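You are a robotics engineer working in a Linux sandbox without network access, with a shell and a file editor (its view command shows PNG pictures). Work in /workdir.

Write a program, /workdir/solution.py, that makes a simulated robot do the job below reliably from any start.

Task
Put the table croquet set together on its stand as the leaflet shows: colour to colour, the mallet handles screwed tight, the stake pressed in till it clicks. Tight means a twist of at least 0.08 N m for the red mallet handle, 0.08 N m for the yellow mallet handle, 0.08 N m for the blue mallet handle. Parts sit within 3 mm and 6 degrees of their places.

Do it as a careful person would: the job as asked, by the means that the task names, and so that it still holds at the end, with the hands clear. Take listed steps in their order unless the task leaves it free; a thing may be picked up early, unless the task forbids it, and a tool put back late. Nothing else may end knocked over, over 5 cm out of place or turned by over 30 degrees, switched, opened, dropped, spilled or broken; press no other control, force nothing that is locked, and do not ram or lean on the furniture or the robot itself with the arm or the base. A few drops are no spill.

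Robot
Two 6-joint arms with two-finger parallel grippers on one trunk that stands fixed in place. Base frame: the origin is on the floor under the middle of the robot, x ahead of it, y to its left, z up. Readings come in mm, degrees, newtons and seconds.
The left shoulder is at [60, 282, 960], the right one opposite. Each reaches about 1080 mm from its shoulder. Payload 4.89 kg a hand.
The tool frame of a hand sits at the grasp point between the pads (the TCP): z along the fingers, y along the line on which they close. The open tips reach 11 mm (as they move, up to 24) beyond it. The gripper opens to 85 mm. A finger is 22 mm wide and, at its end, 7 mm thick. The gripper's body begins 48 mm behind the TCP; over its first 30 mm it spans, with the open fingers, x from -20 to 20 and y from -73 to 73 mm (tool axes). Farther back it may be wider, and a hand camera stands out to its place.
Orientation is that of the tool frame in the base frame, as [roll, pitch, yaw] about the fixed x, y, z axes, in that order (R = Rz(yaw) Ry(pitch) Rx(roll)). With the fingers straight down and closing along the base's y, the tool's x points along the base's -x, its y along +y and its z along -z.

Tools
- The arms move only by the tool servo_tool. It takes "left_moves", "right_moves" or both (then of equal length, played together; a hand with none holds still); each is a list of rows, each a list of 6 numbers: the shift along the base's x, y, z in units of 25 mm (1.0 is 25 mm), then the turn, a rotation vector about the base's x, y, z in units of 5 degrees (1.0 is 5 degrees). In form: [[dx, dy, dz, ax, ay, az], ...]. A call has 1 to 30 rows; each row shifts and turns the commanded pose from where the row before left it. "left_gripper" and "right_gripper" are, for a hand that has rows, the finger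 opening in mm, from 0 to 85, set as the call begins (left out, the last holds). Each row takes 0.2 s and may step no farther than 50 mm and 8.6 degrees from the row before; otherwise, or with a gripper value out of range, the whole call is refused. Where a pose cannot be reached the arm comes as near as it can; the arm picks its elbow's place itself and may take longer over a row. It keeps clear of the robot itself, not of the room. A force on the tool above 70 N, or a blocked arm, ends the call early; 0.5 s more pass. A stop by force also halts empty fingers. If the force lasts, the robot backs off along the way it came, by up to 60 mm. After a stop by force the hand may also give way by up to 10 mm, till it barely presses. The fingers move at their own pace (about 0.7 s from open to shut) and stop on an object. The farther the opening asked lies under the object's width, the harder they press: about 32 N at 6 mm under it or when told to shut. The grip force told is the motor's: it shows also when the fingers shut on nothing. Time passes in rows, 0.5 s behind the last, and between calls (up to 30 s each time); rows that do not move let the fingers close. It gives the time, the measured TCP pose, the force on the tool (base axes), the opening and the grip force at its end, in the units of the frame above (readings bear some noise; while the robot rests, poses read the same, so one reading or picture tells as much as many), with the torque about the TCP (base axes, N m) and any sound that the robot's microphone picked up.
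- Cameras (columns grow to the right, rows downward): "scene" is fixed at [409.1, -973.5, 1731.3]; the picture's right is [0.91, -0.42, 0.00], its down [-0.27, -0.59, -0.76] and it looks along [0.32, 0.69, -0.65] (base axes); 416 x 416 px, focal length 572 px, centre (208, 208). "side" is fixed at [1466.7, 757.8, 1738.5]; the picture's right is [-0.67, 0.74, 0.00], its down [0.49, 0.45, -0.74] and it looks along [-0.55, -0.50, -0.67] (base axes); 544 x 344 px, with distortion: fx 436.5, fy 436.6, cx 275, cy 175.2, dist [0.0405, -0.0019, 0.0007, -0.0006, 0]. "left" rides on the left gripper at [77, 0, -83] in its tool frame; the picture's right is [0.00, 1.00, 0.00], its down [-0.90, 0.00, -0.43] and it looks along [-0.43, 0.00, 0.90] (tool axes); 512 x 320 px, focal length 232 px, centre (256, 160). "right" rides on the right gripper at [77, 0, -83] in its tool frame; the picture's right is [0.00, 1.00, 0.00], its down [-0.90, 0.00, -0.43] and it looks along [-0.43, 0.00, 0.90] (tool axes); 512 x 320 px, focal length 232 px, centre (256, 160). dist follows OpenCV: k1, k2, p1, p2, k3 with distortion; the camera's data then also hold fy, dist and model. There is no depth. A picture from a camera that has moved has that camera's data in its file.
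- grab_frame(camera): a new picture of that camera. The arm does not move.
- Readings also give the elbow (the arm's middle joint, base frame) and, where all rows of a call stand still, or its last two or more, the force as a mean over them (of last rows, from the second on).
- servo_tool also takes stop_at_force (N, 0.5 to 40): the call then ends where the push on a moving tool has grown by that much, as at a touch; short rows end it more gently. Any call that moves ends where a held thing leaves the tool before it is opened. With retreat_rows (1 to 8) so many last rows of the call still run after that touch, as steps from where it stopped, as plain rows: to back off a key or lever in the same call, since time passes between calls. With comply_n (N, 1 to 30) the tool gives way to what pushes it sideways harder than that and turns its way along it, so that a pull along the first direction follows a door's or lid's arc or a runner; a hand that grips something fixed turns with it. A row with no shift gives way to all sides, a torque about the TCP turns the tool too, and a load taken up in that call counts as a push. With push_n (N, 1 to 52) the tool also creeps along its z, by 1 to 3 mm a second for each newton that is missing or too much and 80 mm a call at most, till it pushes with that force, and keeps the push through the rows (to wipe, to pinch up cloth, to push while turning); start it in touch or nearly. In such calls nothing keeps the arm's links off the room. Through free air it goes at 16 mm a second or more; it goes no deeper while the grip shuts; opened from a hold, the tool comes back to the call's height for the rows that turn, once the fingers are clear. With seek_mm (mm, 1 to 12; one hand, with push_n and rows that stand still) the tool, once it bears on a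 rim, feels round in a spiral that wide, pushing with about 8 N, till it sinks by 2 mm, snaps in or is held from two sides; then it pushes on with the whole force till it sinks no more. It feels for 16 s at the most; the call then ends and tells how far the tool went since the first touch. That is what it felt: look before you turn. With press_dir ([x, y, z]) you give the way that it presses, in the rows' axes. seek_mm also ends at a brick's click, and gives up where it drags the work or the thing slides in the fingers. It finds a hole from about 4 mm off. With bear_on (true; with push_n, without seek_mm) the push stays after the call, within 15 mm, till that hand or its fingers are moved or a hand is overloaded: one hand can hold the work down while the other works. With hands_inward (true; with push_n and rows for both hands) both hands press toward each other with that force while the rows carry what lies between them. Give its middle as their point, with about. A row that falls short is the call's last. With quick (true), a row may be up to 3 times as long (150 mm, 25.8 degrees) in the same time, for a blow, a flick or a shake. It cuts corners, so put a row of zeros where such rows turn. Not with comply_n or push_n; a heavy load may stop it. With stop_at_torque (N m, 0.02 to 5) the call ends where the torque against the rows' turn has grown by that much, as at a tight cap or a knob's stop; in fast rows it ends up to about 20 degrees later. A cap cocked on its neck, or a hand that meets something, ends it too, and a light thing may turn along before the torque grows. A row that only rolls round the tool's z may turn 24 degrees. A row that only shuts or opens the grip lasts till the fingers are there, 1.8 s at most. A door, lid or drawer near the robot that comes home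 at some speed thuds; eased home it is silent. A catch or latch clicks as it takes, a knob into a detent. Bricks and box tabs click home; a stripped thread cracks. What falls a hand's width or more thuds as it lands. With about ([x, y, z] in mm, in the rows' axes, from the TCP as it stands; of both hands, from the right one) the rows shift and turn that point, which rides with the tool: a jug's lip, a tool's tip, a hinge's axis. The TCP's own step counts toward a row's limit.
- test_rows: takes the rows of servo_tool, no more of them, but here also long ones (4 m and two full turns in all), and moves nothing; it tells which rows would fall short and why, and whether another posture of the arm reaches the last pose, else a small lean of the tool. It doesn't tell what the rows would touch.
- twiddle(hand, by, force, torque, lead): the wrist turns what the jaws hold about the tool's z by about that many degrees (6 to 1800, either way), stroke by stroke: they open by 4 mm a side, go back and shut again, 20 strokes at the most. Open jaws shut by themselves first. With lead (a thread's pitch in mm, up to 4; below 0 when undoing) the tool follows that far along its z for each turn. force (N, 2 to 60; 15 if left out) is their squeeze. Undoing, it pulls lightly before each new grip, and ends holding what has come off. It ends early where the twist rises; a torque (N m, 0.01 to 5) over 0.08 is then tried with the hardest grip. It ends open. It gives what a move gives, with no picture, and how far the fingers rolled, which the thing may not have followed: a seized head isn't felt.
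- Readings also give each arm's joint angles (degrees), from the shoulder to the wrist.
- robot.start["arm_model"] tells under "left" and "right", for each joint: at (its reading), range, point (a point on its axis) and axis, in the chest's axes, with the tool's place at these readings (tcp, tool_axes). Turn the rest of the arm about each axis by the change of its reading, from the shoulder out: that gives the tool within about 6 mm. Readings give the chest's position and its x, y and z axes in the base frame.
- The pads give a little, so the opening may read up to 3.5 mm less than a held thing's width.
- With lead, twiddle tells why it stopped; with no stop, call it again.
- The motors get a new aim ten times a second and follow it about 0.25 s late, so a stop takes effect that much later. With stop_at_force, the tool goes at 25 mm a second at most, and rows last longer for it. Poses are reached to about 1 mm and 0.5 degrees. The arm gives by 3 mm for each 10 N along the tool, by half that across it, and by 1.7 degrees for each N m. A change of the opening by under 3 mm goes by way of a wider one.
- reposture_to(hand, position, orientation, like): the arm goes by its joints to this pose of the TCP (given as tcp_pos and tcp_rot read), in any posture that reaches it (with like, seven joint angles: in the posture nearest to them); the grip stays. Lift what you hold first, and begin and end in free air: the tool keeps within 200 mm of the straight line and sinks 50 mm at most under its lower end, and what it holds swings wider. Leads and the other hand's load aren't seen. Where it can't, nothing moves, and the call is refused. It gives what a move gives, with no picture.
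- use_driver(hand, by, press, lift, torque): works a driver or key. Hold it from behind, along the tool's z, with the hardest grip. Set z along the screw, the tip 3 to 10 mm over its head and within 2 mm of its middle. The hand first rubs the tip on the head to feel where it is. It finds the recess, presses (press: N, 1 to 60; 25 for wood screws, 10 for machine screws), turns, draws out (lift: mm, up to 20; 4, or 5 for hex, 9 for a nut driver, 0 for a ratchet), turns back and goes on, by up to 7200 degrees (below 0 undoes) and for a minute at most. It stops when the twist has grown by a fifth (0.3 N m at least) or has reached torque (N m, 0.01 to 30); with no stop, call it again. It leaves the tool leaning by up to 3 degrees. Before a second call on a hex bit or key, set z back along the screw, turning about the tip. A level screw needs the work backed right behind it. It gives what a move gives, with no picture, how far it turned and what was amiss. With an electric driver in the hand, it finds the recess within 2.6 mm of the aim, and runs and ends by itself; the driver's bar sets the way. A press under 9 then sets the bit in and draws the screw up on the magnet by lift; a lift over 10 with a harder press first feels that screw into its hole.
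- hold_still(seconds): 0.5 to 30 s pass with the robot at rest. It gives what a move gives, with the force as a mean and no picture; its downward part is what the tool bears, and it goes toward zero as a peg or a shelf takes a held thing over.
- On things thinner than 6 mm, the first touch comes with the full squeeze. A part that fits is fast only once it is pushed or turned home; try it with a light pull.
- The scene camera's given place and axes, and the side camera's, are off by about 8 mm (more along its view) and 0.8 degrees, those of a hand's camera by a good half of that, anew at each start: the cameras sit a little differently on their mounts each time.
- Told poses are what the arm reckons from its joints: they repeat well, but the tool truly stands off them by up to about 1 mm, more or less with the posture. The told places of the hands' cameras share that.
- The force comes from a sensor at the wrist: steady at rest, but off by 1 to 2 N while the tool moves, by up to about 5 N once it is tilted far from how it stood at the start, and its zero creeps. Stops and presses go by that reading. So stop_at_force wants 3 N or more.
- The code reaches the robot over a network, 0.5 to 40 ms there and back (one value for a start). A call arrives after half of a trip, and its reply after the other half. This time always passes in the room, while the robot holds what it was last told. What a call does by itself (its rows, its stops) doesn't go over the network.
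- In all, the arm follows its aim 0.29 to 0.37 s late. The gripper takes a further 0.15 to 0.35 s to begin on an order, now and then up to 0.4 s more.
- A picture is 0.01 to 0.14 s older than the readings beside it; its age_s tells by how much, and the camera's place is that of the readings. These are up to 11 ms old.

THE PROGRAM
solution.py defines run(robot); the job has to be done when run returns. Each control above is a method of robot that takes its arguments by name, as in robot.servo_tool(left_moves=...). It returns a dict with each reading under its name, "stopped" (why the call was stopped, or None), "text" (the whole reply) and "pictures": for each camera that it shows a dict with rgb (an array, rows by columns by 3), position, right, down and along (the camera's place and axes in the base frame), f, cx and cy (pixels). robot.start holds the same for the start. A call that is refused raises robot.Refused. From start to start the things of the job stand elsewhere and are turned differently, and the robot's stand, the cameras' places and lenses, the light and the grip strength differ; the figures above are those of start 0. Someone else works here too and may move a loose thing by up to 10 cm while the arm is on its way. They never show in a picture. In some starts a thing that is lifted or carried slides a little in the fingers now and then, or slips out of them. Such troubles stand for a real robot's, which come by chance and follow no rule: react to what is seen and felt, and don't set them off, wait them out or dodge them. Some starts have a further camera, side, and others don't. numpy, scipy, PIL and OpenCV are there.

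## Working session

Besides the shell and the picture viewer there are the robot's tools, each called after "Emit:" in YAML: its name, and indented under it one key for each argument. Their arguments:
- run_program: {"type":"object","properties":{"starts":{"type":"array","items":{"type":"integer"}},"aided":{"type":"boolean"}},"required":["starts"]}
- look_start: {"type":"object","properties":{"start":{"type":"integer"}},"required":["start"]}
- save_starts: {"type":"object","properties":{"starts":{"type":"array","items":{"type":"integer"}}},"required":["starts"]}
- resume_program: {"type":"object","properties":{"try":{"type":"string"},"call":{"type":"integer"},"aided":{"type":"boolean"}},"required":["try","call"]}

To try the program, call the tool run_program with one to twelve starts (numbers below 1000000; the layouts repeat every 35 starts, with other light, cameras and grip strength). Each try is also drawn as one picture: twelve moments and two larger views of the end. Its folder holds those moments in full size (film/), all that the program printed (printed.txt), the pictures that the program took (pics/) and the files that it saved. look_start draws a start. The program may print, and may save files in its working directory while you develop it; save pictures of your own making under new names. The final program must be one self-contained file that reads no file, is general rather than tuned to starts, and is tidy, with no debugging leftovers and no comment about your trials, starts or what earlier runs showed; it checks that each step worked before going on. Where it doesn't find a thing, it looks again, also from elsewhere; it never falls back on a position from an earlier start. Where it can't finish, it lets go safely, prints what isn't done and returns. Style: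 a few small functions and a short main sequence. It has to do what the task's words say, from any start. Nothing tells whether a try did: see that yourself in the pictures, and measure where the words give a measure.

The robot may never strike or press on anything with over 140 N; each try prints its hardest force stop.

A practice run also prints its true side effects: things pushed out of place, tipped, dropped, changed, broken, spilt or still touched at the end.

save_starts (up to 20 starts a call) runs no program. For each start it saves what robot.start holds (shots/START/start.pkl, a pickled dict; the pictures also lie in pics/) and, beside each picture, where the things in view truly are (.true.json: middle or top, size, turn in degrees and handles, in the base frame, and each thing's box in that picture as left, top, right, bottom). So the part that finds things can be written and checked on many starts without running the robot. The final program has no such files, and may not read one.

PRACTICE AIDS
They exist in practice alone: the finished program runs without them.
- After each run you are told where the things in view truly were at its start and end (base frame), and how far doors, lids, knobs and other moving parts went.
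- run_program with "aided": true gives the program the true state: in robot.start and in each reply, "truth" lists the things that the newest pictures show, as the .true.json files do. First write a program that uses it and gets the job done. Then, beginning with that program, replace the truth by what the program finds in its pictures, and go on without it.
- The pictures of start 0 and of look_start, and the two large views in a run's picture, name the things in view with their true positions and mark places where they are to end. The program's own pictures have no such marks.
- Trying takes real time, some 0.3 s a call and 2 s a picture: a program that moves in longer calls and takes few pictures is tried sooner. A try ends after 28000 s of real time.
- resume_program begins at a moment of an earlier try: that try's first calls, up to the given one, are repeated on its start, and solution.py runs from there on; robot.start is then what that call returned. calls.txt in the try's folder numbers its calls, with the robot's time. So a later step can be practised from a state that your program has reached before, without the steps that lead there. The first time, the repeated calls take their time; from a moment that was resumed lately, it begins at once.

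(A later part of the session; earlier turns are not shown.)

```bash
cd /workdir/dev; cat src/b_vision.py
```

```text
# ------------------------------------------------------------------ seeing

def ramp(value, width):
    return np.clip(0.5 + value / width, 0, 1).astype(np.float32)


def peaks(image, width):
    """How far an image rises in spots and lines that are narrower than a width."""
    return cv2.morphologyEx(image, cv2.MORPH_TOPHAT, np.ones((width, width), np.uint8))


def sample(image, pixels):
    flat = pixels.reshape(-1, 2).astype(np.float32)
    rows = np.vstack([flat, np.zeros((-len(flat) % 512, 2), np.float32)]).reshape(-1, 512, 2)
    values = cv2.remap(image, rows, None, cv2.INTER_LINEAR, borderMode=cv2.BORDER_REPLICATE)
    return values.reshape(-1, *image.shape[2:])[:len(flat)].reshape(pixels.shape[:-1] + image.shape[2:])


def table_grid(pitch):
    """Points on the table top, as rows along x and columns along y."""
    x, y = np.meshgrid(*[np.arange(low, high, pitch) for low, high in WORK_AREA.T], indexing="ij")
    return np.stack([x, y, np.full(x.shape, TABLE)], -1)


class View:
    """A picture of a hand camera, with a map for each paint."""

    def __init__(self, picture, tool, opening, mount, tint=None):
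        self.rgb = cv2.GaussianBlur(picture["rgb"].astype(np.float32), (0, 0), 0.6)
        self.focal, self.centre = picture["f"], np.array([picture["cx"], picture["cy"]]) - 0.5
        told = shift(*picture["position"])
        told[:3, :3] = Rotation.from_matrix(np.array([picture["right"], picture["down"], picture["along"]]).T).as_matrix()
        self.camera, self.tool = told @ mount, tool
        self.open = np.zeros(self.rgb.shape[:2], np.float32)
        self.open[3:-3, 3:-3] = 1
        for block in finger_blocks(opening) + [(0, 0, -60, 20, 70, 12)]:
            self.hide(carried(tool, slab(*block[3:5], 0.1, -block[5], block[5]) + block[:3]))
        light = np.log(self.rgb + 4)
        hue = light[..., :2] - light[..., 1:]
        self.tint = self.table_tint(hue) if tint is None else tint
        a, b = np.moveaxis(np.float32(hue - self.tint), -1, 0)
        wire = int(np.clip(700 / max(self.camera[2, 3] - 830, 1), 2, 6))
        ridge = peaks(light[..., 2], 11)
        ridge -= 0.03 * cv2.medianBlur(np.uint8(100 * ridge.clip(0, 2)), 21)  # a speckled floor has no wires
        white = ramp(ridge - 0.08, 0.2) * ramp(0.25 - abs(b - 0.05), 0.15) * ramp(0.2 - abs(a), 0.15)
        shaded = ramp(peaks(-a, 11) - 0.1, 0.1) * ramp(0.3 - abs(b - 0.15), 0.15) * ramp(0.2 - abs(a - 0.05), 0.15)
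        patches = cv2.dilate(cv2.blur(white, (4 * wire + 3,) * 2), np.ones((4 * wire + 3,) * 2, np.uint8))
        red, blue = a - 0.5 * b, -b - 0.5 * a
        self.paint = {
            "red": ramp(red - 0.5, 0.3),
            "yellow": ramp(b - 0.7 * a - 0.5, 0.3) * ramp(0.5 - a, 0.2),
            "blue": ramp(blue - 0.25, 0.3),
            "red band": np.maximum(ramp(red - 0.5, 0.3), ramp(peaks(red, 7) - 0.17, 0.15)),
            "blue band": np.maximum(ramp(blue - 0.25, 0.3), ramp(peaks(blue, 7) - 0.25, 0.2)),
            "wood": ramp(a - 0.07, 0.15),
            "table": ramp(0.06 - a, 0.1) * ramp(b - 0.05, 0.1) * ramp(light[..., 1] - 3.9, 0.3),
            "pale": ramp(b - 0.27 - 0.3 * a, 0.15) * ramp(0.85 - b, 0.2) * ramp(a - 0.08, 0.1),
            "white": white * ramp(0.55 - patches, 0.1),
            "wire": np.maximum(white, shaded),
            "hole": ramp(peaks(-np.log(self.rgb.max(2) + 4), 29) - 0.3, 0.3)}
        self.blot = {name: cv2.dilate(paint, np.ones((3, 3), np.uint8)) for name, paint in self.paint.items()}

    def table_tint(self, hue):
        """The camera's colour cast, from the green table top."""
        pixels = self.project(table_grid(10).reshape(-1, 3))
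        hues = sample(hue, pixels[sample(self.open, pixels) > 0.9])
        green = hues[abs(hues[:, 0] - np.percentile(hues[:, 0], 25)) < 0.05]
        return np.median(green, 0) - (-0.05, 0.18)

    def project(self, points, camera=None):
        camera = self.camera if camera is None else camera
        local = (points - camera[:3, 3]) @ camera[:3, :3]
        return self.centre + self.focal * local[..., :2] / np.maximum(local[..., 2:], 5)

    def hide(self, points):
        """Leave out the part of the picture that a convex shape covers."""
        corners = cv2.convexHull(np.int32(self.project(points).round()))
        cv2.fillConvexPoly(self.open, corners, 0)
        cv2.polylines(self.open, [corners], True, 0, 2)

    def without(self, parts):
        """This picture with some parts left out."""
        view = copy.copy(self)
        view.open = self.open.copy()
        for part in parts:
            for points, _ in part.pieces:
                view.hide(carried(part.pose, points))
        return view

    def spots(self, paint, height):
        """Points at a height over the work area that show a paint, about 3 mm apart."""
        rows, columns = np.nonzero(self.paint[paint] * self.open > 0.55)
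        rays = np.c_[(np.c_[columns, rows] - self.centre) / self.focal, np.ones(len(rows))] @ self.camera[:3, :3].T
        rays = rays[rays[:, 2] < -0.4]
        points = self.camera[:3, 3] + rays * (height - self.camera[2, 3]) / rays[:, 2:]
        points = points[((points[:, :2] > WORK_AREA[0]) & (points[:, :2] < WORK_AREA[1])).all(1)]
        return points[np.unique((points[:, :2] / 3).round() @ (1000, 1), return_index=True)[1]]

    def outward(self, part, poses):
        """For poses of a round part, the way from its axis to the side that the camera sees."""
        way, axis = self.camera[:3, 3] - part.anchor(poses), poses[:, :3, 2]
        way -= axis * (way * axis).sum(1, keepdims=True)
        return part.girth * way / (norm(way, axis=1, keepdims=True) + 1e-6)

    def edges(self, part, pose, camera, reach):
        """Points of a part's visible outlines with their normals, and how far out the picture has an edge (or nan)."""
        found = [np.zeros((0, 7))]
        covered = np.zeros(self.open.shape, np.float32)
        for points, paint in part.pieces[::-1]:
            if paint == "hole" and pose[:3, 2] @ (camera[:3, 3] - pose[:3, 3]) < 40:
                continue
            points, normals = outline(points, self.project(carried(pose, points), camera))
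            pixels = self.project(carried(pose, points), camera)
            seen = sample(self.open, pixels + 2 * normals) * sample(self.open, pixels) - sample(covered, pixels + normals) > 0.9
            cv2.fillConvexPoly(covered, np.int32(16 * pixels), 1, shift=4)
            if seen.any():
                offset = self.nearest_edge(pixels[seen], normals[seen], paint, reach)
                found.append(np.c_[points[seen], normals[seen], (pixels * normals).sum(1)[seen] + offset, offset])
        return np.vstack(found)

    def nearest_edge(self, pixels, normals, paint, reach):
        """How far along each normal a paint ends in an edge of the picture (or nan)."""
        offsets = np.arange(-reach - 2, reach + 2.1, 0.5)
        across = pixels[:, None] + offsets[:, None] * normals[:, None]
        inside, colour = sample(self.paint[paint], across), sample(self.rgb, across)
        slope = norm(colour[:, 5:-3] - colour[:, 3:-5], axis=2)
        gate = np.maximum(inside[:, :-8], inside[:, 2:-6]) * (1 - 0.7 * inside[:, 8:])
        peak = (slope >= np.roll(slope, 1, 1)) & (slope > np.roll(slope, -1, 1)) & (slope > 5) & (gate > 0.25)
        peak[:, [0, -1]] = False
        merit = peak * gate * np.sqrt(slope) * np.exp(-0.5 * (offsets[4:-4] / reach) ** 2)
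        best, each = merit.argmax(1).clip(1, slope.shape[1] - 2), np.arange(len(pixels))
        before, at, after = (slope[each, best + i] for i in (-1, 0, 1))
        offset = offsets[4:-4][best] + 0.25 * (after - before) / np.maximum(2 * at - before - after, 1e-3)
        return np.where(merit.max(1) > 0, offset, np.nan)


def outline(points, pixels):
    """Evenly spread points on the outline of a convex shape, with its outward normals in the picture."""
    corners = cv2.convexHull(pixels.astype(np.float32), returnPoints=False).ravel()
    following = np.roll(corners, -1)
    sides = pixels[following] - pixels[corners]
    lengths = norm(sides, axis=1) + 1e-9
    starts = np.r_[0, np.cumsum(lengths)]
    along = np.linspace(0, starts[-1], int(np.clip(starts[-1] / 2.5, 8, 200)), endpoint=False)
    k = np.searchsorted(starts, along, "right") - 1
    share = ((along - starts[k]) / lengths[k])[:, None]
    return points[corners[k]] * (1 - share) + points[following[k]] * share, sides[k, ::-1] * (1, -1) / lengths[k, None]


def fit(views, part, pose, pivot, spread, reaches=(9, 5, 2, 2), seen=None):
    """Move a part about a pivot till its outlines lie on the pictures' edges.

    spread holds the likely shifts and turns in the pivot's axes; six more free the camera's mount too.
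    seen holds a first pose for each picture, where these differ. Gives the pose and the change of the mount."""
    spread = np.r_[spread, np.zeros(12 - len(spread))]
    free, local = np.eye(12)[spread > 0] * spread, inv(pivot) @ pose

    def unpack(x):
        x = x @ free
        return pivot @ shift(*x[:3]) @ turn(*x[3:6]) @ local, shift(*x[6:9]) @ turn(*x[9:])

    def misses(x):
        pose, mount = unpack(x)
        return np.concatenate([(view.project(carried(pose, e[:, :3]), view.camera @ mount) * e[:, 3:5]).sum(1) - e[:, 5]
                               for view, e in zip(views, edges)])

    x, unit = np.zeros(len(free)), np.eye(len(free))
    for reach in reaches:
        pose, mount = unpack(x)
        edges = [view.edges(part, start, view.camera @ mount, reach) for view, start in zip(views, seen or [pose] * len(views))]
        edges, seen = [e[np.isfinite(e[:, 6])] for e in edges], None
        for _ in range(3):
            miss = misses(x)
            slopes = np.stack([(misses(x + 1e-3 * one) - miss) / 1e-3 for one in unit], 1)
            weighted = 0.4 * slopes.T / (1 + (miss / (0.25 * reach)) ** 2)
            x = x - np.linalg.solve(weighted @ slopes + unit, weighted @ miss + x)
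    return unpack(x)


def painted(views, part, poses):
    """For each pose, the share of a part's probes that show their paint; near pictures count more."""
    total, count = np.zeros(len(poses)), np.zeros(len(poses))
    for view in views:
        points = carried(poses, np.array([point for point, _ in part.probes], float)) + view.outward(part, poses)[:, None]
        weight = np.minimum(1, 480 / norm(points[:, 0] - view.camera[:3, 3], axis=1)) ** 4
        for pixels, (_, paint) in zip(view.project(points).swapaxes(0, 1), part.probes):
            seen = weight * sample(view.open, pixels)
            total += seen * sample(view.blot[paint], pixels)
            count += seen
    return total / np.maximum(count, min(0.4 * len(part.probes), 5))


def match(views, part, pose):
    """How well a part at a pose agrees with the pictures, from 0 to 1."""
    offsets = np.concatenate([view.edges(part, pose, view.camera, 2)[:, 6] for view in views])
    return np.nansum(np.exp(-0.5 * offsets ** 2)) / max(len(offsets), 12) * painted(views, part, pose[None])[0]


def likeliest(views, part, poses, margin=0.07):
    """The pose that matches best and its score. The first stands unless another is clearly better."""
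    scores = np.array([match(views, part, pose) for pose in poses])
    best = scores.argmax() if scores.max() > scores[0] + margin else 0
    return poses[best], scores[best]


def refine(views, part, pose):
    """The pose of a free part and its score, from a rough pose. It most likely lies or stands level."""
    pivot = shift(*part.anchor(pose))
    if part.kind in ("stand", "ball"):
        return likeliest(views, part, [fit(views, part, pose, pivot, (8, 8, 0, 0, 0, 4) if part.kind == "stand" else (8, 8, 3, 0, 0, 0))[0]])
    axis = pose[:3, abs(pose[2, :3]).argmax()]
    tilt = np.cross(axis * np.sign(axis[2]), UP)
    level = pivot @ turn(*tilt / (norm(tilt) + 1e-9) * np.degrees(np.arcsin(norm(tilt)))) @ inv(pivot) @ pose
    if part.kind != "head" and pose[2, 2] > 0.9:
        tries = [(level, 0.4)] + [(pose, 6)] * (part.kind != "hoop")
        return likeliest(views, part, [fit(views, part, start, pivot, (6, 6, 0, sway, sway, 8))[0] for start, sway in tries], 0.15)
    tries = [(pose, 0.3), (pose, 8)] + [(level, 0.3)] * int(norm(tilt) > 0.02)
    poses = [fit(views, part, start, pivot, (6, 6, 3, sway, sway, 8))[0] for start, sway in tries]
    return likeliest(views, part, [pose for pose in poses if part.points(pose)[:, 2].min() > TABLE - 6] or poses)


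def shows_hole(view, pose):
    """Whether a mallet head has its hole on the face that a pose has it on."""
    return sample(view.paint["hole"], view.project(carried(pose, lathe((3, 13))))).mean() > 0.4


def leg_tip(view, pose):
    """How far the nearer tip of a hoop, seen edge on, lies from where a pose has it: across the wire, then along it."""
    def wire(x, y):
        points = np.stack(np.broadcast_arrays(x * np.sign((inv(pose) @ view.camera)[0, 3]), y, 0), -1)
        return sample(view.paint["wire"], view.project(carried(pose, points)))

    offsets, stretch = np.arange(-9, 9.1, 0.25)[:, None], np.arange(0.5, 4, 0.5)
    centred = sum(weight * wire(10 + 2 * stretch, offsets / 2 + y) for y, weight in ((-2.4, -1), (-1.2, 1), (1.2, 1), (2.4, -1)))
    across = offsets[centred.mean(1).argmax(), 0] / 2 if centred.mean(1).max() > 0.6 else 0
    ending = (wire(23.5 + offsets - stretch, across) - wire(23.5 + offsets + stretch, across)).mean(1)
    along = offsets[ending.argmax(), 0] if ending.max() > 0.7 else 0
    return along * np.sign((inv(pose) @ view.camera)[0, 3]), across, 0


def over(stand, points, margin=0):
    return (abs(carried(inv(stand), points)[..., :2]) < np.add((135, 77.5), margin)).all(-1)


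def guesses(views, part, stand, doubt, count=6):
    """Rough poses at which a part's probes show their paints, the best and least doubtful first, apart from each other."""
    anchor, paint = part.probes[0]
    poses = [np.zeros((0, 4, 4))]
    for view, (attitude, height, yaws) in itertools.product(views, part.rests):
        spots = view.spots(paint, TABLE + height)
        if stand is not None:
            raised = view.spots(paint, TABLE + height + 18)
            spots = np.vstack([spots[~over(stand, spots)], raised[over(stand, raised)]])
        if len(spots):
            spots = spots[::1 + len(spots) * yaws // 25000]
            turned = np.tile(spins(yaws) @ attitude @ shift(*-np.array(anchor)), (len(spots), 1, 1))
            turned[:, :3, 3] += np.repeat(spots, yaws, 0)
            turned[:, :3, 3] -= view.outward(part, turned)
            poses.append(turned[np.argsort(-painted([view], part, turned))[:600]])
    poses = np.concatenate(poses)
    if not len(poses):
        return
    share, middles = painted(views, part, poses), part.centre(poses)
    merit = (share > 0.45) * (1 + share - 0.5 * doubt(poses))
    for _ in range(count):
        best = merit.argmax()
        if merit[best] <= 0:
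            return
        yield poses[best]
        merit[norm(middles - middles[best], axis=1) < 14] = 0
```

```bash
cd /workdir/dev; cat src/c_motion.py
```

```text
# ------------------------------------------------------------------ moving

class Arm:
    """One arm with its hand and camera. Both arms share the latest readings."""

    kind = "hand"

    def __init__(self, robot, readings, side):
        self.robot, self.readings, self.side = robot, readings, side
        self.sign = 1 if side == "left" else -1
        self.base = np.array([60, 420 * self.sign, 960.0])
        self.home = shift(660, 460 * self.sign, 1090) @ DOWN
        self.mount, self.tint, self.calibrated = np.eye(4), None, False
        self.load = None    # the part in the fingers and the tool's pose in its frame
        self.width = 0.0    # of what the fingers last closed on

    @property
    def pose(self):
        pose = shift(*self.readings[f"{self.side}_tcp_pos"])
        pose[:3, :3] = Rotation.from_euler("xyz", self.readings[f"{self.side}_tcp_rot"], degrees=True).as_matrix()
        return pose

    @property
    def opening(self):
        return self.readings[f"{self.side}_opening"]

    @property
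    def weight(self):
        return -self.readings[f"{self.side}_force"][2]

    @property
    def blocks(self):
        return finger_blocks(self.opening) + HAND_BLOCKS

    def holds(self):
        """Whether the load is still between the fingers."""
        if self.opening < 0.5 * self.width:
            self.load = None
        return self.load is not None

    def call(self, control, **arguments):
        try:
            reply = getattr(self.robot, control)(**arguments)
        except self.robot.Refused as refusal:
            raise Trouble(f"{control} was refused: {refusal}") from None
        self.readings.update(reply)
        return reply

    def view(self):
        picture = self.call("grab_frame", camera=self.side)["pictures"][self.side]
        view = View(picture, self.pose, self.opening, self.mount, self.tint)
        self.tint = view.tint
        return view

    def rows(self, rows, opening=None, **options):
        if opening is not None:
            options[f"{self.side}_gripper"] = float(np.clip(opening, 0, 85))
        return self.call("servo_tool", **{f"{self.side}_moves": [list(map(float, row)) for row in rows]}, **options)

    def grip(self, opening):
        self.rows([np.zeros(6)], opening)

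    def follow(self, poses, opening=None, **options):
        """Pass through poses, a row for each. Gives the last reply."""
        for first in range(0, len(poses), 28):
            way = [self.pose, *poses[first:first + 28]]
            steps = [step(a, b) for a, b in zip(way, way[1:])]
            reply = self.rows([np.r_[d / 25, w / 5] for d, w in steps] + [np.zeros(6)] * 2, opening, **options)
            opening = None
            if self.load and not self.holds():
                raise Trouble("it slipped out of the fingers")
            if reply["stopped"]:
                break
        return reply

    def line(self, goal, pace=20, **options):
        """Go straight to a pose, by rows of at most pace mm."""
        start = self.pose
        d, w = step(start, goal)
        count = int(max(norm(d) / pace, norm(w) / 6)) + 1
        return self.follow([shift(*start[:3, 3] + d * s) @ turn(*w * s) @ shift(*-start[:3, 3]) @ start
                            for s in np.arange(1, count + 1) / count], **options)

    def settle(self, goal, within=0.6):
        """Go straight to a pose and take out what the arm is off by."""
        for _ in range(3):
            d, w = step(self.pose, goal)
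            if max(norm(d), norm(w)) < within:
                return
            self.line(goal)

    def wrist(self, poses):
        """For tool poses: the arm's heading and the axis across it, the wrist's middle and the wrist link's way."""
        middle = poses[:, :3, 3] - 242 * poses[:, :3, 2]
        x, y = (middle - self.base)[:, :2].T
        heading = np.arctan2(y, x) + self.sign * np.arcsin(133 / np.maximum(np.hypot(x, y), 134))
        across = np.c_[-np.sin(heading), np.cos(heading), np.zeros(len(poses))]
        link = np.cross(poses[:, :3, 2], across)
        return heading, across, middle, link / (norm(link, axis=1, keepdims=True) + 1e-9)

    def strain(self, poses):
        """How near tool poses are to the arm's limits: 0 is easy, 1 or more cannot be done."""
        _, across, middle, link = self.wrist(poses)
        stretch = norm(middle - 100 * link + 133 * self.sign * across - self.base, axis=1)
        roll, sideways = angle(-poses[:, :3, 0], link), abs((poses[:, :3, 2] * across).sum(1))
        return np.max([(stretch - 770) / 40, (380 - stretch) / 60, (roll - 138) / 33, (sideways - 0.6) / 0.3], 0).clip(0)

    def links(self, poses):
        """Spheres along the wrist, the forearm and the upper arm, for each tool pose."""
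        _, across, middle, link = self.wrist(poses)
        inward = -133 * self.sign * across
        bend = middle - 100 * link
        way = bend - inward - self.base
        stretch = norm(way, axis=1, keepdims=True)
        along = np.minimum((425 ** 2 - 392 ** 2 + stretch ** 2) / (2 * stretch), 425)
        elbow = self.base + (along * way + np.sqrt(425 ** 2 - along ** 2) * np.cross(way, across)) / stretch
        chain = ((middle, bend, 52), (bend, bend - inward, 52), (bend - inward, elbow, 50), (elbow + inward, self.base + inward, 65))
        return np.stack([np.c_[a + (b - a) * s, np.full(len(a), r)] for a, b, r in chain for s in np.linspace(0, 1, 5)], 1)

    def unfold(self, pose):
        """A pose as position, lean and yaw, the yaw such that it changes smoothly within the wrist's range."""
        heading, _, _, link = self.wrist(pose[None])
        axis = np.cross(-UP, pose[:3, 2])
        lean = axis / (norm(axis) + 1e-9) * angle(-UP, pose[:3, 2])
        level = turn(*-lean) @ pose @ DOWN
        roll = np.arctan2(link[0] @ pose[:3, 1], -link[0] @ pose[:3, 0])
        near = np.degrees(heading[0] - roll)
        yaw = near + (np.degrees(np.arctan2(level[1, 0], level[0, 0])) - near + 180) % 360 - 180
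        return np.r_[pose[:3, 3], lean[:2], yaw]


def fold(points):
    """The poses for rows of position, lean and yaw."""
    zero = np.zeros((len(points), 1))
    rotation = Rotation.from_rotvec(np.c_[points[:, 3:5], zero], degrees=True) * Rotation.from_euler("z", points[:, 5:], degrees=True)
    poses = np.tile(np.eye(4), (len(points), 1, 1))
    poses[:, :3, :3], poses[:, :3, 3] = rotation.as_matrix(), points[:, :3]
    return poses @ DOWN


def extent(change):
    """How many path samples a change of position, lean and yaw takes."""
    return np.maximum(norm(change[..., :3], axis=-1) / 12, norm(change[..., 3:], axis=-1) / 3.5)


def between(*points):
    """Path samples along straight lines through some points, without the first."""
    return np.vstack([np.linspace(a, b, int(extent(b - a)) + 2)[1:] for a, b in zip(points, points[1:])])


class Bench:
    """The arms and what is known about the things on the table."""

    def __init__(self, robot):
        readings = dict(robot.start)
        self.left, self.right = self.arms = [Arm(robot, readings, side) for side in ("left", "right")]
        self.stand, self.parts = make_stand(), make_parts()
        self.room = None    # for each cell of the table, how far off the nearest thing or edge is
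        self.walls = np.array([950.0, 625.0])   # where the leaflet and the furniture to the left may begin
        self.rack = None    # where the handles stood at first
        self.mirages = []   # kinds and places at which a close look found nothing
        self.misses = []    # places at which the fingers did not get hold
        self.rolls = itertools.cycle((90, 180, -90, 180))       # lead to each face of a mallet head in turn
        self.random = np.random.default_rng(0)

    def other(self, arm):
        return self.left if arm is self.right else self.right

    def holder(self):
        return next((arm for arm in self.arms if arm.holds()), None)

    def known(self):
        return [part for part in self.parts if part.pose is not None]

    def seat(self, part):
        return self.stand.pose @ part.seat

    def set_stand(self, pose):
        for part in self.parts:
            if part.mounted:
                part.pose = pose @ inv(self.stand.pose) @ part.pose
        self.stand.pose = pose

    def set_loose(self, part, pose):
        """Note where a part lies. There is room for the fingers round it."""
        part.pose = pose
        self.walls = np.maximum(self.walls, part.centre()[:2] + (40, 70))

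    def clearance(self, arm, poses, opening, ignore=(), floor=TABLE + 35, laden=True):
        """For tool poses, how far the arm and its load stay from everything else."""
        spheres = beads(finger_blocks(opening) + HAND_BLOCKS)
        if arm.load and laden:
            part, hold = arm.load
            load = beads(part.blocks)
            spheres = np.vstack([spheres, np.c_[carried(inv(hold), load[:, :3]), load[:, 3]]])
            ignore = [*ignore, part]
        links = arm.links(poses)
        points = np.concatenate([carried(poses, spheres[:, :3]), links[..., :3]], 1)
        radii = np.r_[spheres[:, 3], links[0, :, 3]]
        x, y, z = np.moveaxis(points, -1, 0)
        walls = np.maximum(np.minimum(self.walls[0] + 0.45 * (z - TABLE) - x, self.walls[1] - y), z - 1005)
        gaps = np.minimum(walls, radii + 4 * (z - radii - floor))
        for thing in [self.stand, *self.known(), *(other for other in self.arms if other.load and other is not arm)]:
            if thing.pose is not None and thing not in ignore:
                local = carried(inv(thing.pose), points)
                for block in thing.blocks:
                    corner = min(*block[3:], {"stand": 1, "hand": 3, "head": 4}.get(thing.kind, 16))
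                    outside = (abs(local - block[:3]) - block[3:] + corner).clip(0)
                    gaps = np.minimum(gaps, np.sqrt((outside ** 2).sum(-1)) - corner)
        return (gaps - radii).min(1)

    def apart(self, arm, poses):
        """For tool poses, how far the two arms stay from each other."""
        def spheres(arm, poses):
            hand = np.concatenate([carried(poses, np.array([[15, 0, -50.0], [20, 0, -130]])), np.full((len(poses), 2, 1), 90)], 2)
            return np.concatenate([hand, arm.links(poses)], 1)
        mine, its = spheres(arm, poses)[:, :, None], spheres(self.other(arm), self.other(arm).pose[None])
        gaps = norm(mine[..., :3] - its[..., :3], axis=-1) - mine[..., 3] - its[..., 3]
        if self.other(arm).load:
            gaps[:, :2, :2] = np.inf    # the hands meet, and clearance has their true shapes
        return gaps.min((1, 2))

    def route(self, arm, goal, opening):
        """Path samples to a pose that keep clear of everything. Trees of clear lines grow from both ends till they meet."""
        start, end = arm.unfold(arm.pose), arm.unfold(goal)
        ends = fold(np.array([start, end]))
        slack = self.clearance(arm, ends, opening) - 1
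        limit, spacing = max(1, arm.strain(ends).max() + 0.02), min(20, self.apart(arm, ends).min() - 5)
        edge = min(640, start[0] - 1, end[0] - 1)       # the way stays over the table

        def fine(points):
            poses = fold(points)
            need = np.min([slack[i] + 2 * (extent(points - point) - 3).clip(0) for i, point in enumerate((start, end))], 0).clip(max=18)
            return (points[:, 0].min() > edge and arm.strain(poses).max() < limit and self.apart(arm, poses).min() > spacing
                    and (self.clearance(arm, poses, opening) >= need).all())

        def joined(a, b):
            return fine(between(a, b)[::-5]) and fine(between(a, b))

        def shortened(chain):
            reached = next(i for i in range(len(chain) - 1, 0, -1) if i == 1 or joined(chain[0], chain[i]))
            return chain[:1] + (shortened(chain[reached:]) if reached < len(chain) - 1 else chain[-1:])

        def vias():
            for height, point in itertools.product(np.arange(max(start[2], end[2]) + 30, 1140, 30), (start, end)):
                yield np.r_[point[:2], height, point[3:]]
            for scale in np.geomspace(0.5, 2, 2000) * self.random.uniform(0.3, 1, 2000):
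                point = start + (end - start) * self.random.uniform(-0.3, 1.3, 2).clip(0, 1).repeat(3)
                yield point + scale * self.random.normal((-40, 0, 120, 0, 0, 0), (70, 70, 60, 10, 10, 15))

        if joined(start, end):
            return between(start, end)
        trees = [[start]], [[end]]
        for via in (via for via in vias() if fine(via[None])):
            chains = [min(tree, key=lambda chain: extent(via - chain[-1])) + [via] for tree in trees]
            reached = [joined(*chain[-2:]) for chain in chains]
            if all(reached):
                return between(*shortened(chains[0] + chains[1][-2::-1]))
            for tree, chain in itertools.compress(zip(trees, chains), reached):
                tree.append(chain)
        raise Trouble("there is no clear way for the arm")

    def travel(self, arm, goal, opening=None):
        """Take a hand to a pose through free air, the other arm out of the way unless it holds something out."""
        crowded = self.apart(arm, fold(between(arm.unfold(arm.pose), arm.unfold(goal)))).min() < 100
        if crowded and goal is not arm.home and not self.other(arm).load:
            self.park(self.other(arm))
        if opening is not None and opening < arm.opening - 3:
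            arm.grip(opening)
        path = self.route(arm, goal, max(arm.opening, opening or 0))
        reply = arm.follow(fold(path)[::-2][::-1], opening if opening and opening > arm.opening + 3 else None)
        if reply["stopped"] or norm(step(arm.pose, goal)[0]) > 10:
            raise Trouble(f"the {arm.side} arm did not get there ({reply['stopped']})")

    def park(self, arm):
        if norm(step(arm.pose, arm.home)[0]) > 10:
            self.travel(arm, arm.home)

    def viewpoint(self, arm, point, distance, yaw=0):
        """A clear pose from which the camera sees a point, near to a distance and to a yaw from the arm's heading."""
        heading = np.degrees(np.arctan2(*(point - arm.base)[1::-1]))
        options = np.array(list(itertools.product(range(-150, 151, 15), (0, 40, 80, 130), (0, 15, 30), (0, 50, 100))))
        poses = np.array([shift(*point) @ turn(z=heading) @ shift(-back) @ turn(y=-lean) @ turn(z=roll) @ DOWN
                          @ shift(0.33 * (distance + far) - 77, 0, 83 - 0.94 * (distance + far))
                          for roll, far, lean, back in options])
        strain = arm.strain(poses)
        cost = abs(options - (yaw, 0, 0, 0)) @ (0.1, 0.04, 0.15, 0.05) + 3 * strain + 100 * (strain > 0.9)
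        best = np.argsort(cost)[:120]
        clear = self.clearance(arm, poses[best], arm.opening) > 18
        if cost[best[clear.argmax()]] > 100 or not clear.any():
            raise Trouble("there is no place to look from")
        return poses[best[clear.argmax()]]

    def look(self, arm, point, distance, yaw=0):
        self.travel(arm, self.viewpoint(arm, point, distance, yaw))
        return arm.view()

    def nearest_arm(self, point):
        return min(self.arms, key=lambda arm: norm(point - arm.base))
```

```bash
cd /workdir/dev; cat src/d_find.py
```

```text
# ------------------------------------------------------------------ finding things

POSTS = {"left": ((680, 100), (800, 300), (680, 480)), "right": ((680, -100), (820, -300), (680, -450))}
SURE, FAIR = 0.4, 0.3       # scores for a thing that may be anywhere and for one that is expected


def scan(bench, offset):
    """For each arm, pictures of its half of the table from above."""
    return {arm: [photograph(bench, arm, shift(*np.add(post, offset), 1090) @ DOWN) for post in POSTS[arm.side]]
            for arm in bench.arms}


def photograph(bench, arm, pose):
    bench.travel(arm, pose, opening=0)
    return arm.view()


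def nearest_views(views, point):
    far = [norm(view.camera[:3, 3] - point) + 1000 * (1 - sample(view.open, view.project(point[None]))[0]) for view in views]
    return [view for view, distance in zip(views, far) if distance < 1.75 * min(far)]


def enough(part):
    """The score from which a part counts as found. Thin wire shows poorly from afar."""
    return FAIR if part.kind == "hoop" else SURE


def search(bench, views, part):
    """The best pose at which pictures show a part, and its score."""
    def doubt(poses):
        """For lying on its side, for a place that misled before, and for standing where no rack holds it up."""
        middles, standing = part.centre(poses), upright(poses)
        misled = np.any([norm(middles - point, axis=-1) < 20 for kind, point in bench.mirages if kind == part.kind], 0)
        if part.kind in ("handle", "stake"):    # the stand has wood and all the colours side by side
            misled = misled | over(bench.stand.pose, middles.reshape(-1, 3)).reshape(standing.shape)
        racked = bench.rack is None or norm(middles - bench.rack, axis=-1) < 270
        return 0.2 * ~standing + 0.4 * misled + {"hoop": 5, "stake": 0.3}.get(part.kind, 0) * (standing > racked)

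    stand = None if part is bench.stand else bench.stand.pose
    return max((refine(nearest_views(views, part.anchor(guess)), part, guess) for guess in guesses(views, part, stand, doubt)),
               key=lambda found: (found[1] > enough(part), found[1] - doubt(found[0])), default=(None, 0))


def calibrate(bench, arm, far):
    """Find how a hand's camera sits on its mount, from far and near pictures of the stand."""
    stand = bench.stand
    views = far + [bench.look(arm, stand.pose[:3, 3], 270, yaw) for yaw in (-75, 75)]
    seen = [search(bench, [view], stand) for view in views]
    seen = [pose if score > FAIR else stand.pose for pose, score in seen]
    pose, change = fit(views, stand, stand.pose, stand.pose, (12, 12, 0, 0, 0, 3, 5, 5, 7, 0.7, 0.7, 0.7), (12, 6, 3, 2, 2), seen)
    for view in views:
        view.camera = view.camera @ change
    if min(match([view], stand, pose) for view in (views[0], *views[-2:])) < 0.5:
        raise Trouble("the pictures of the stand disagree")
    arm.mount, arm.calibrated, stand.pose = change, True, pose


def survey(bench, wanted):
    """Find the stand and the loose parts; look again from elsewhere while a wanted one is missing."""
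    missing = [part for part in bench.parts if not part.mounted]
    for offset in ((0, 0), (-30, 70), (30, -70)):
        pictures = scan(bench, offset + bench.random.uniform(-15, 15, 2))
        pose, score = max((search(bench, far[:1], bench.stand) for far in pictures.values()), key=lambda found: found[1])
        if score < FAIR:
            continue
        bench.set_stand(pose)
        for arm, far in pictures.items():
            if not arm.calibrated:
                calibrate(bench, arm, far)
        views = sum(pictures.values(), [])
        missing = find_parts(bench, views, missing)
        bench.room = free_room(bench, views)
        review(bench, views)
        if not set(missing) & set(wanted):
            return
    raise Trouble("it was not found")


def find_parts(bench, views, parts):
    """Find parts, the big ones first, leaving out of the pictures what is explained. Gives those not found."""
    for part in parts:
        part.pose = None
    for part in parts:
        pose, score = in_seat(bench, nearest_views(views, bench.seat(part)[:3, 3]), part)
        if score > SURE and part.kind != "head":
            part.pose, part.mounted = pose, True
    views = [view.without(bench.known()) for view in views]
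    loose = [part for part in parts if not part.mounted]
    for part in sorted(loose, key=lambda part: part.kind in ("ball", "stake", "hoop")):
        pose, score = search(bench, views, part)
        if score > enough(part):
            part.pose = pose
            views = [view.without([part]) for view in views]
            if part.kind in ("head", "ball", "handle"):     # hoops and the stake are too easily mistaken from afar
                bench.set_loose(part, pose)
            if bench.rack is None and part.kind == "handle":
                bench.rack = part.centre()
    hoops = [part for part in bench.parts if part.kind == "hoop" and not part.mounted]
    poses = sorted((hoop.pose for hoop in hoops), key=lambda pose: 1e9 if pose is None else norm(step(pose, bench.stand.pose)[0]))
    for hoop, pose in zip(hoops, poses):
        hoop.pose = pose
    return [part for part in bench.parts if part.pose is None]


def review(bench, views):
    """Put balls and hoops back on the list that no longer show in their seats."""
    for part in bench.parts:
        if part.done and part.kind in ("ball", "hoop"):
            part.done = in_seat(bench, nearest_views(views, part.centre()), part)[1] > 0.2


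def free_room(bench, views):
    """For each 5 mm cell of the table, the distance to the nearest thing or edge, the stand aside."""
    grid = table_grid(5)
    free = np.max([sample(view.paint["table"] * view.open, view.project(grid)) for view in views], 0) > 0.5
    free = free & (grid[..., 0] < bench.walls[0]) | over(bench.stand.pose, grid, 12)
    free = cv2.morphologyEx(np.uint8(free), cv2.MORPH_CLOSE, np.ones((2, 2), np.uint8))
    edge = int(np.median(free.argmax(0)))
    free[max(edge - 5, 0):edge + 2] = 1     # a corner of the stand may stand out a little over the near edge
    for part in bench.known():
        if not part.mounted:
            spheres = beads(part.blocks)
            middles = carried(part.pose, spheres[:, :3])
            free[(norm(grid[..., None, :2] - middles[:, :2], axis=-1) < spheres[:, 3] + 2).any(-1)] = 0
    return 5 * cv2.distanceTransform(np.pad(free, 1), cv2.DIST_L2, 5)[1:-1, 1:-1]


def see(bench, view, part):
    """Take the place of the stand or of a loose part from a close picture. It may have been moved a little way."""
    rest = view.without([other for other in bench.known() if other is not part])
    pose, score = refine([rest if part is bench.stand else view], part, part.pose)
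    if score < 0.55:
        found, better = search(bench, [rest], part)
        if better > score + 0.05 and norm(part.centre(found) - part.centre()) < 140:
            pose, score = found, better
    if score < FAIR + 0.05:
        bench.mirages.append((part.kind, part.centre()))
        raise Trouble(f"the {part.kind} is not where it was")
    if part is bench.stand:
        bench.set_stand(pose)
    else:
        bench.set_loose(part, pose)


def locate(bench, part):
    """Take the height and the slant of a loose part from close pictures from two sides."""
    arm, views, seen = bench.nearest_arm(part.centre()), [], []
    for yaw in (-60, 60):
        views.append(bench.look(arm, part.centre(), 220, yaw))
        see(bench, views[-1], part)
        seen.append(part.pose)
    part.pose = fit(views, part, part.pose, shift(*part.centre()), (10, 10, 10, 8, 8, 8), (5, 4, 2, 2), seen)[0]


def see_load(arm, view):
    """Take from a picture how a part sits between the fingers. Most likely it has not slid."""
    part, hold = arm.load
    pinch, pose = view.tool @ shift(z=10), view.tool @ inv(hold)
    if part.kind == "hoop":
        part.pose = pose @ shift(*leg_tip(view, pose))
    else:
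        turns = np.array({"ball": (0, 0, 0), "head": (0.3, 0.4, 0.7)}.get(part.kind, (0.3, 1, 0.7)))
        poses = [fit([view], part, pose, pinch, (1, 0.4, 1, *turns), (4, 2, 2))[0]]
        for slid, swung in itertools.product((0, 9), (0, -8, 8) if turns[1] >= 1 else (0,)):
            start = pinch @ shift(z=slid) @ turn(y=swung) @ inv(pinch) @ pose
            poses.append(fit([view], part, start, pinch, (2, 0.4, 4, *turns * (1, 4, 2)), (10, 5, 2, 2))[0])
        pose, score = likeliest([view], part, poses, 0.13)
        part.pose = pose if score > FAIR else poses[0]
    arm.load = part, inv(part.pose) @ view.tool


def in_seat(bench, views, part):
    """The pose and score of a part in its seat, moved only as the seat lets it."""
    snug = (0.5, 0.5, 0.5, 0.3, 0.3, 0.5)
    ways = {"handle": [(shift(z=-9), snug, 3), (shift(), (0.5, 0.5, 1, 2, 2, 0), 12)],
            "hoop": [(turn(x=lean), (0.5, 0.5, 0.5, 4, 0.5, 0.5), 5) for lean in (0, -5, 5)],
            "stake": [(shift(), snug, 3), (shift(z=8), (0.5, 0.5, 3, 1, 1, 0), 6)]}.get(part.kind, [(shift(), snug, 2)])
    seat = bench.seat(part)
    views = [view.without([other for other in bench.known() if other is not part and
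                           norm(other.centre() - view.camera[:3, 3]) < norm(part.centre(seat) - view.camera[:3, 3])]) for view in views]
    return likeliest(views, part, [fit(views, part, seat @ start, seat, spread, (reach, 2, 2))[0] for start, spread, reach in ways])


def check(bench, view, part):
    """Make sure from a close picture that a part is in its seat. Gives its pose in the seat's frame."""
    see(bench, view, bench.stand)
    part.pose, score = in_seat(bench, [view], part)
    part.mounted = score > FAIR and (part.kind != "head" or shows_hole(view, part.pose))
    if not part.mounted:
        raise Trouble("it does not sit in its place")
    return inv(bench.seat(part)) @ part.pose
```

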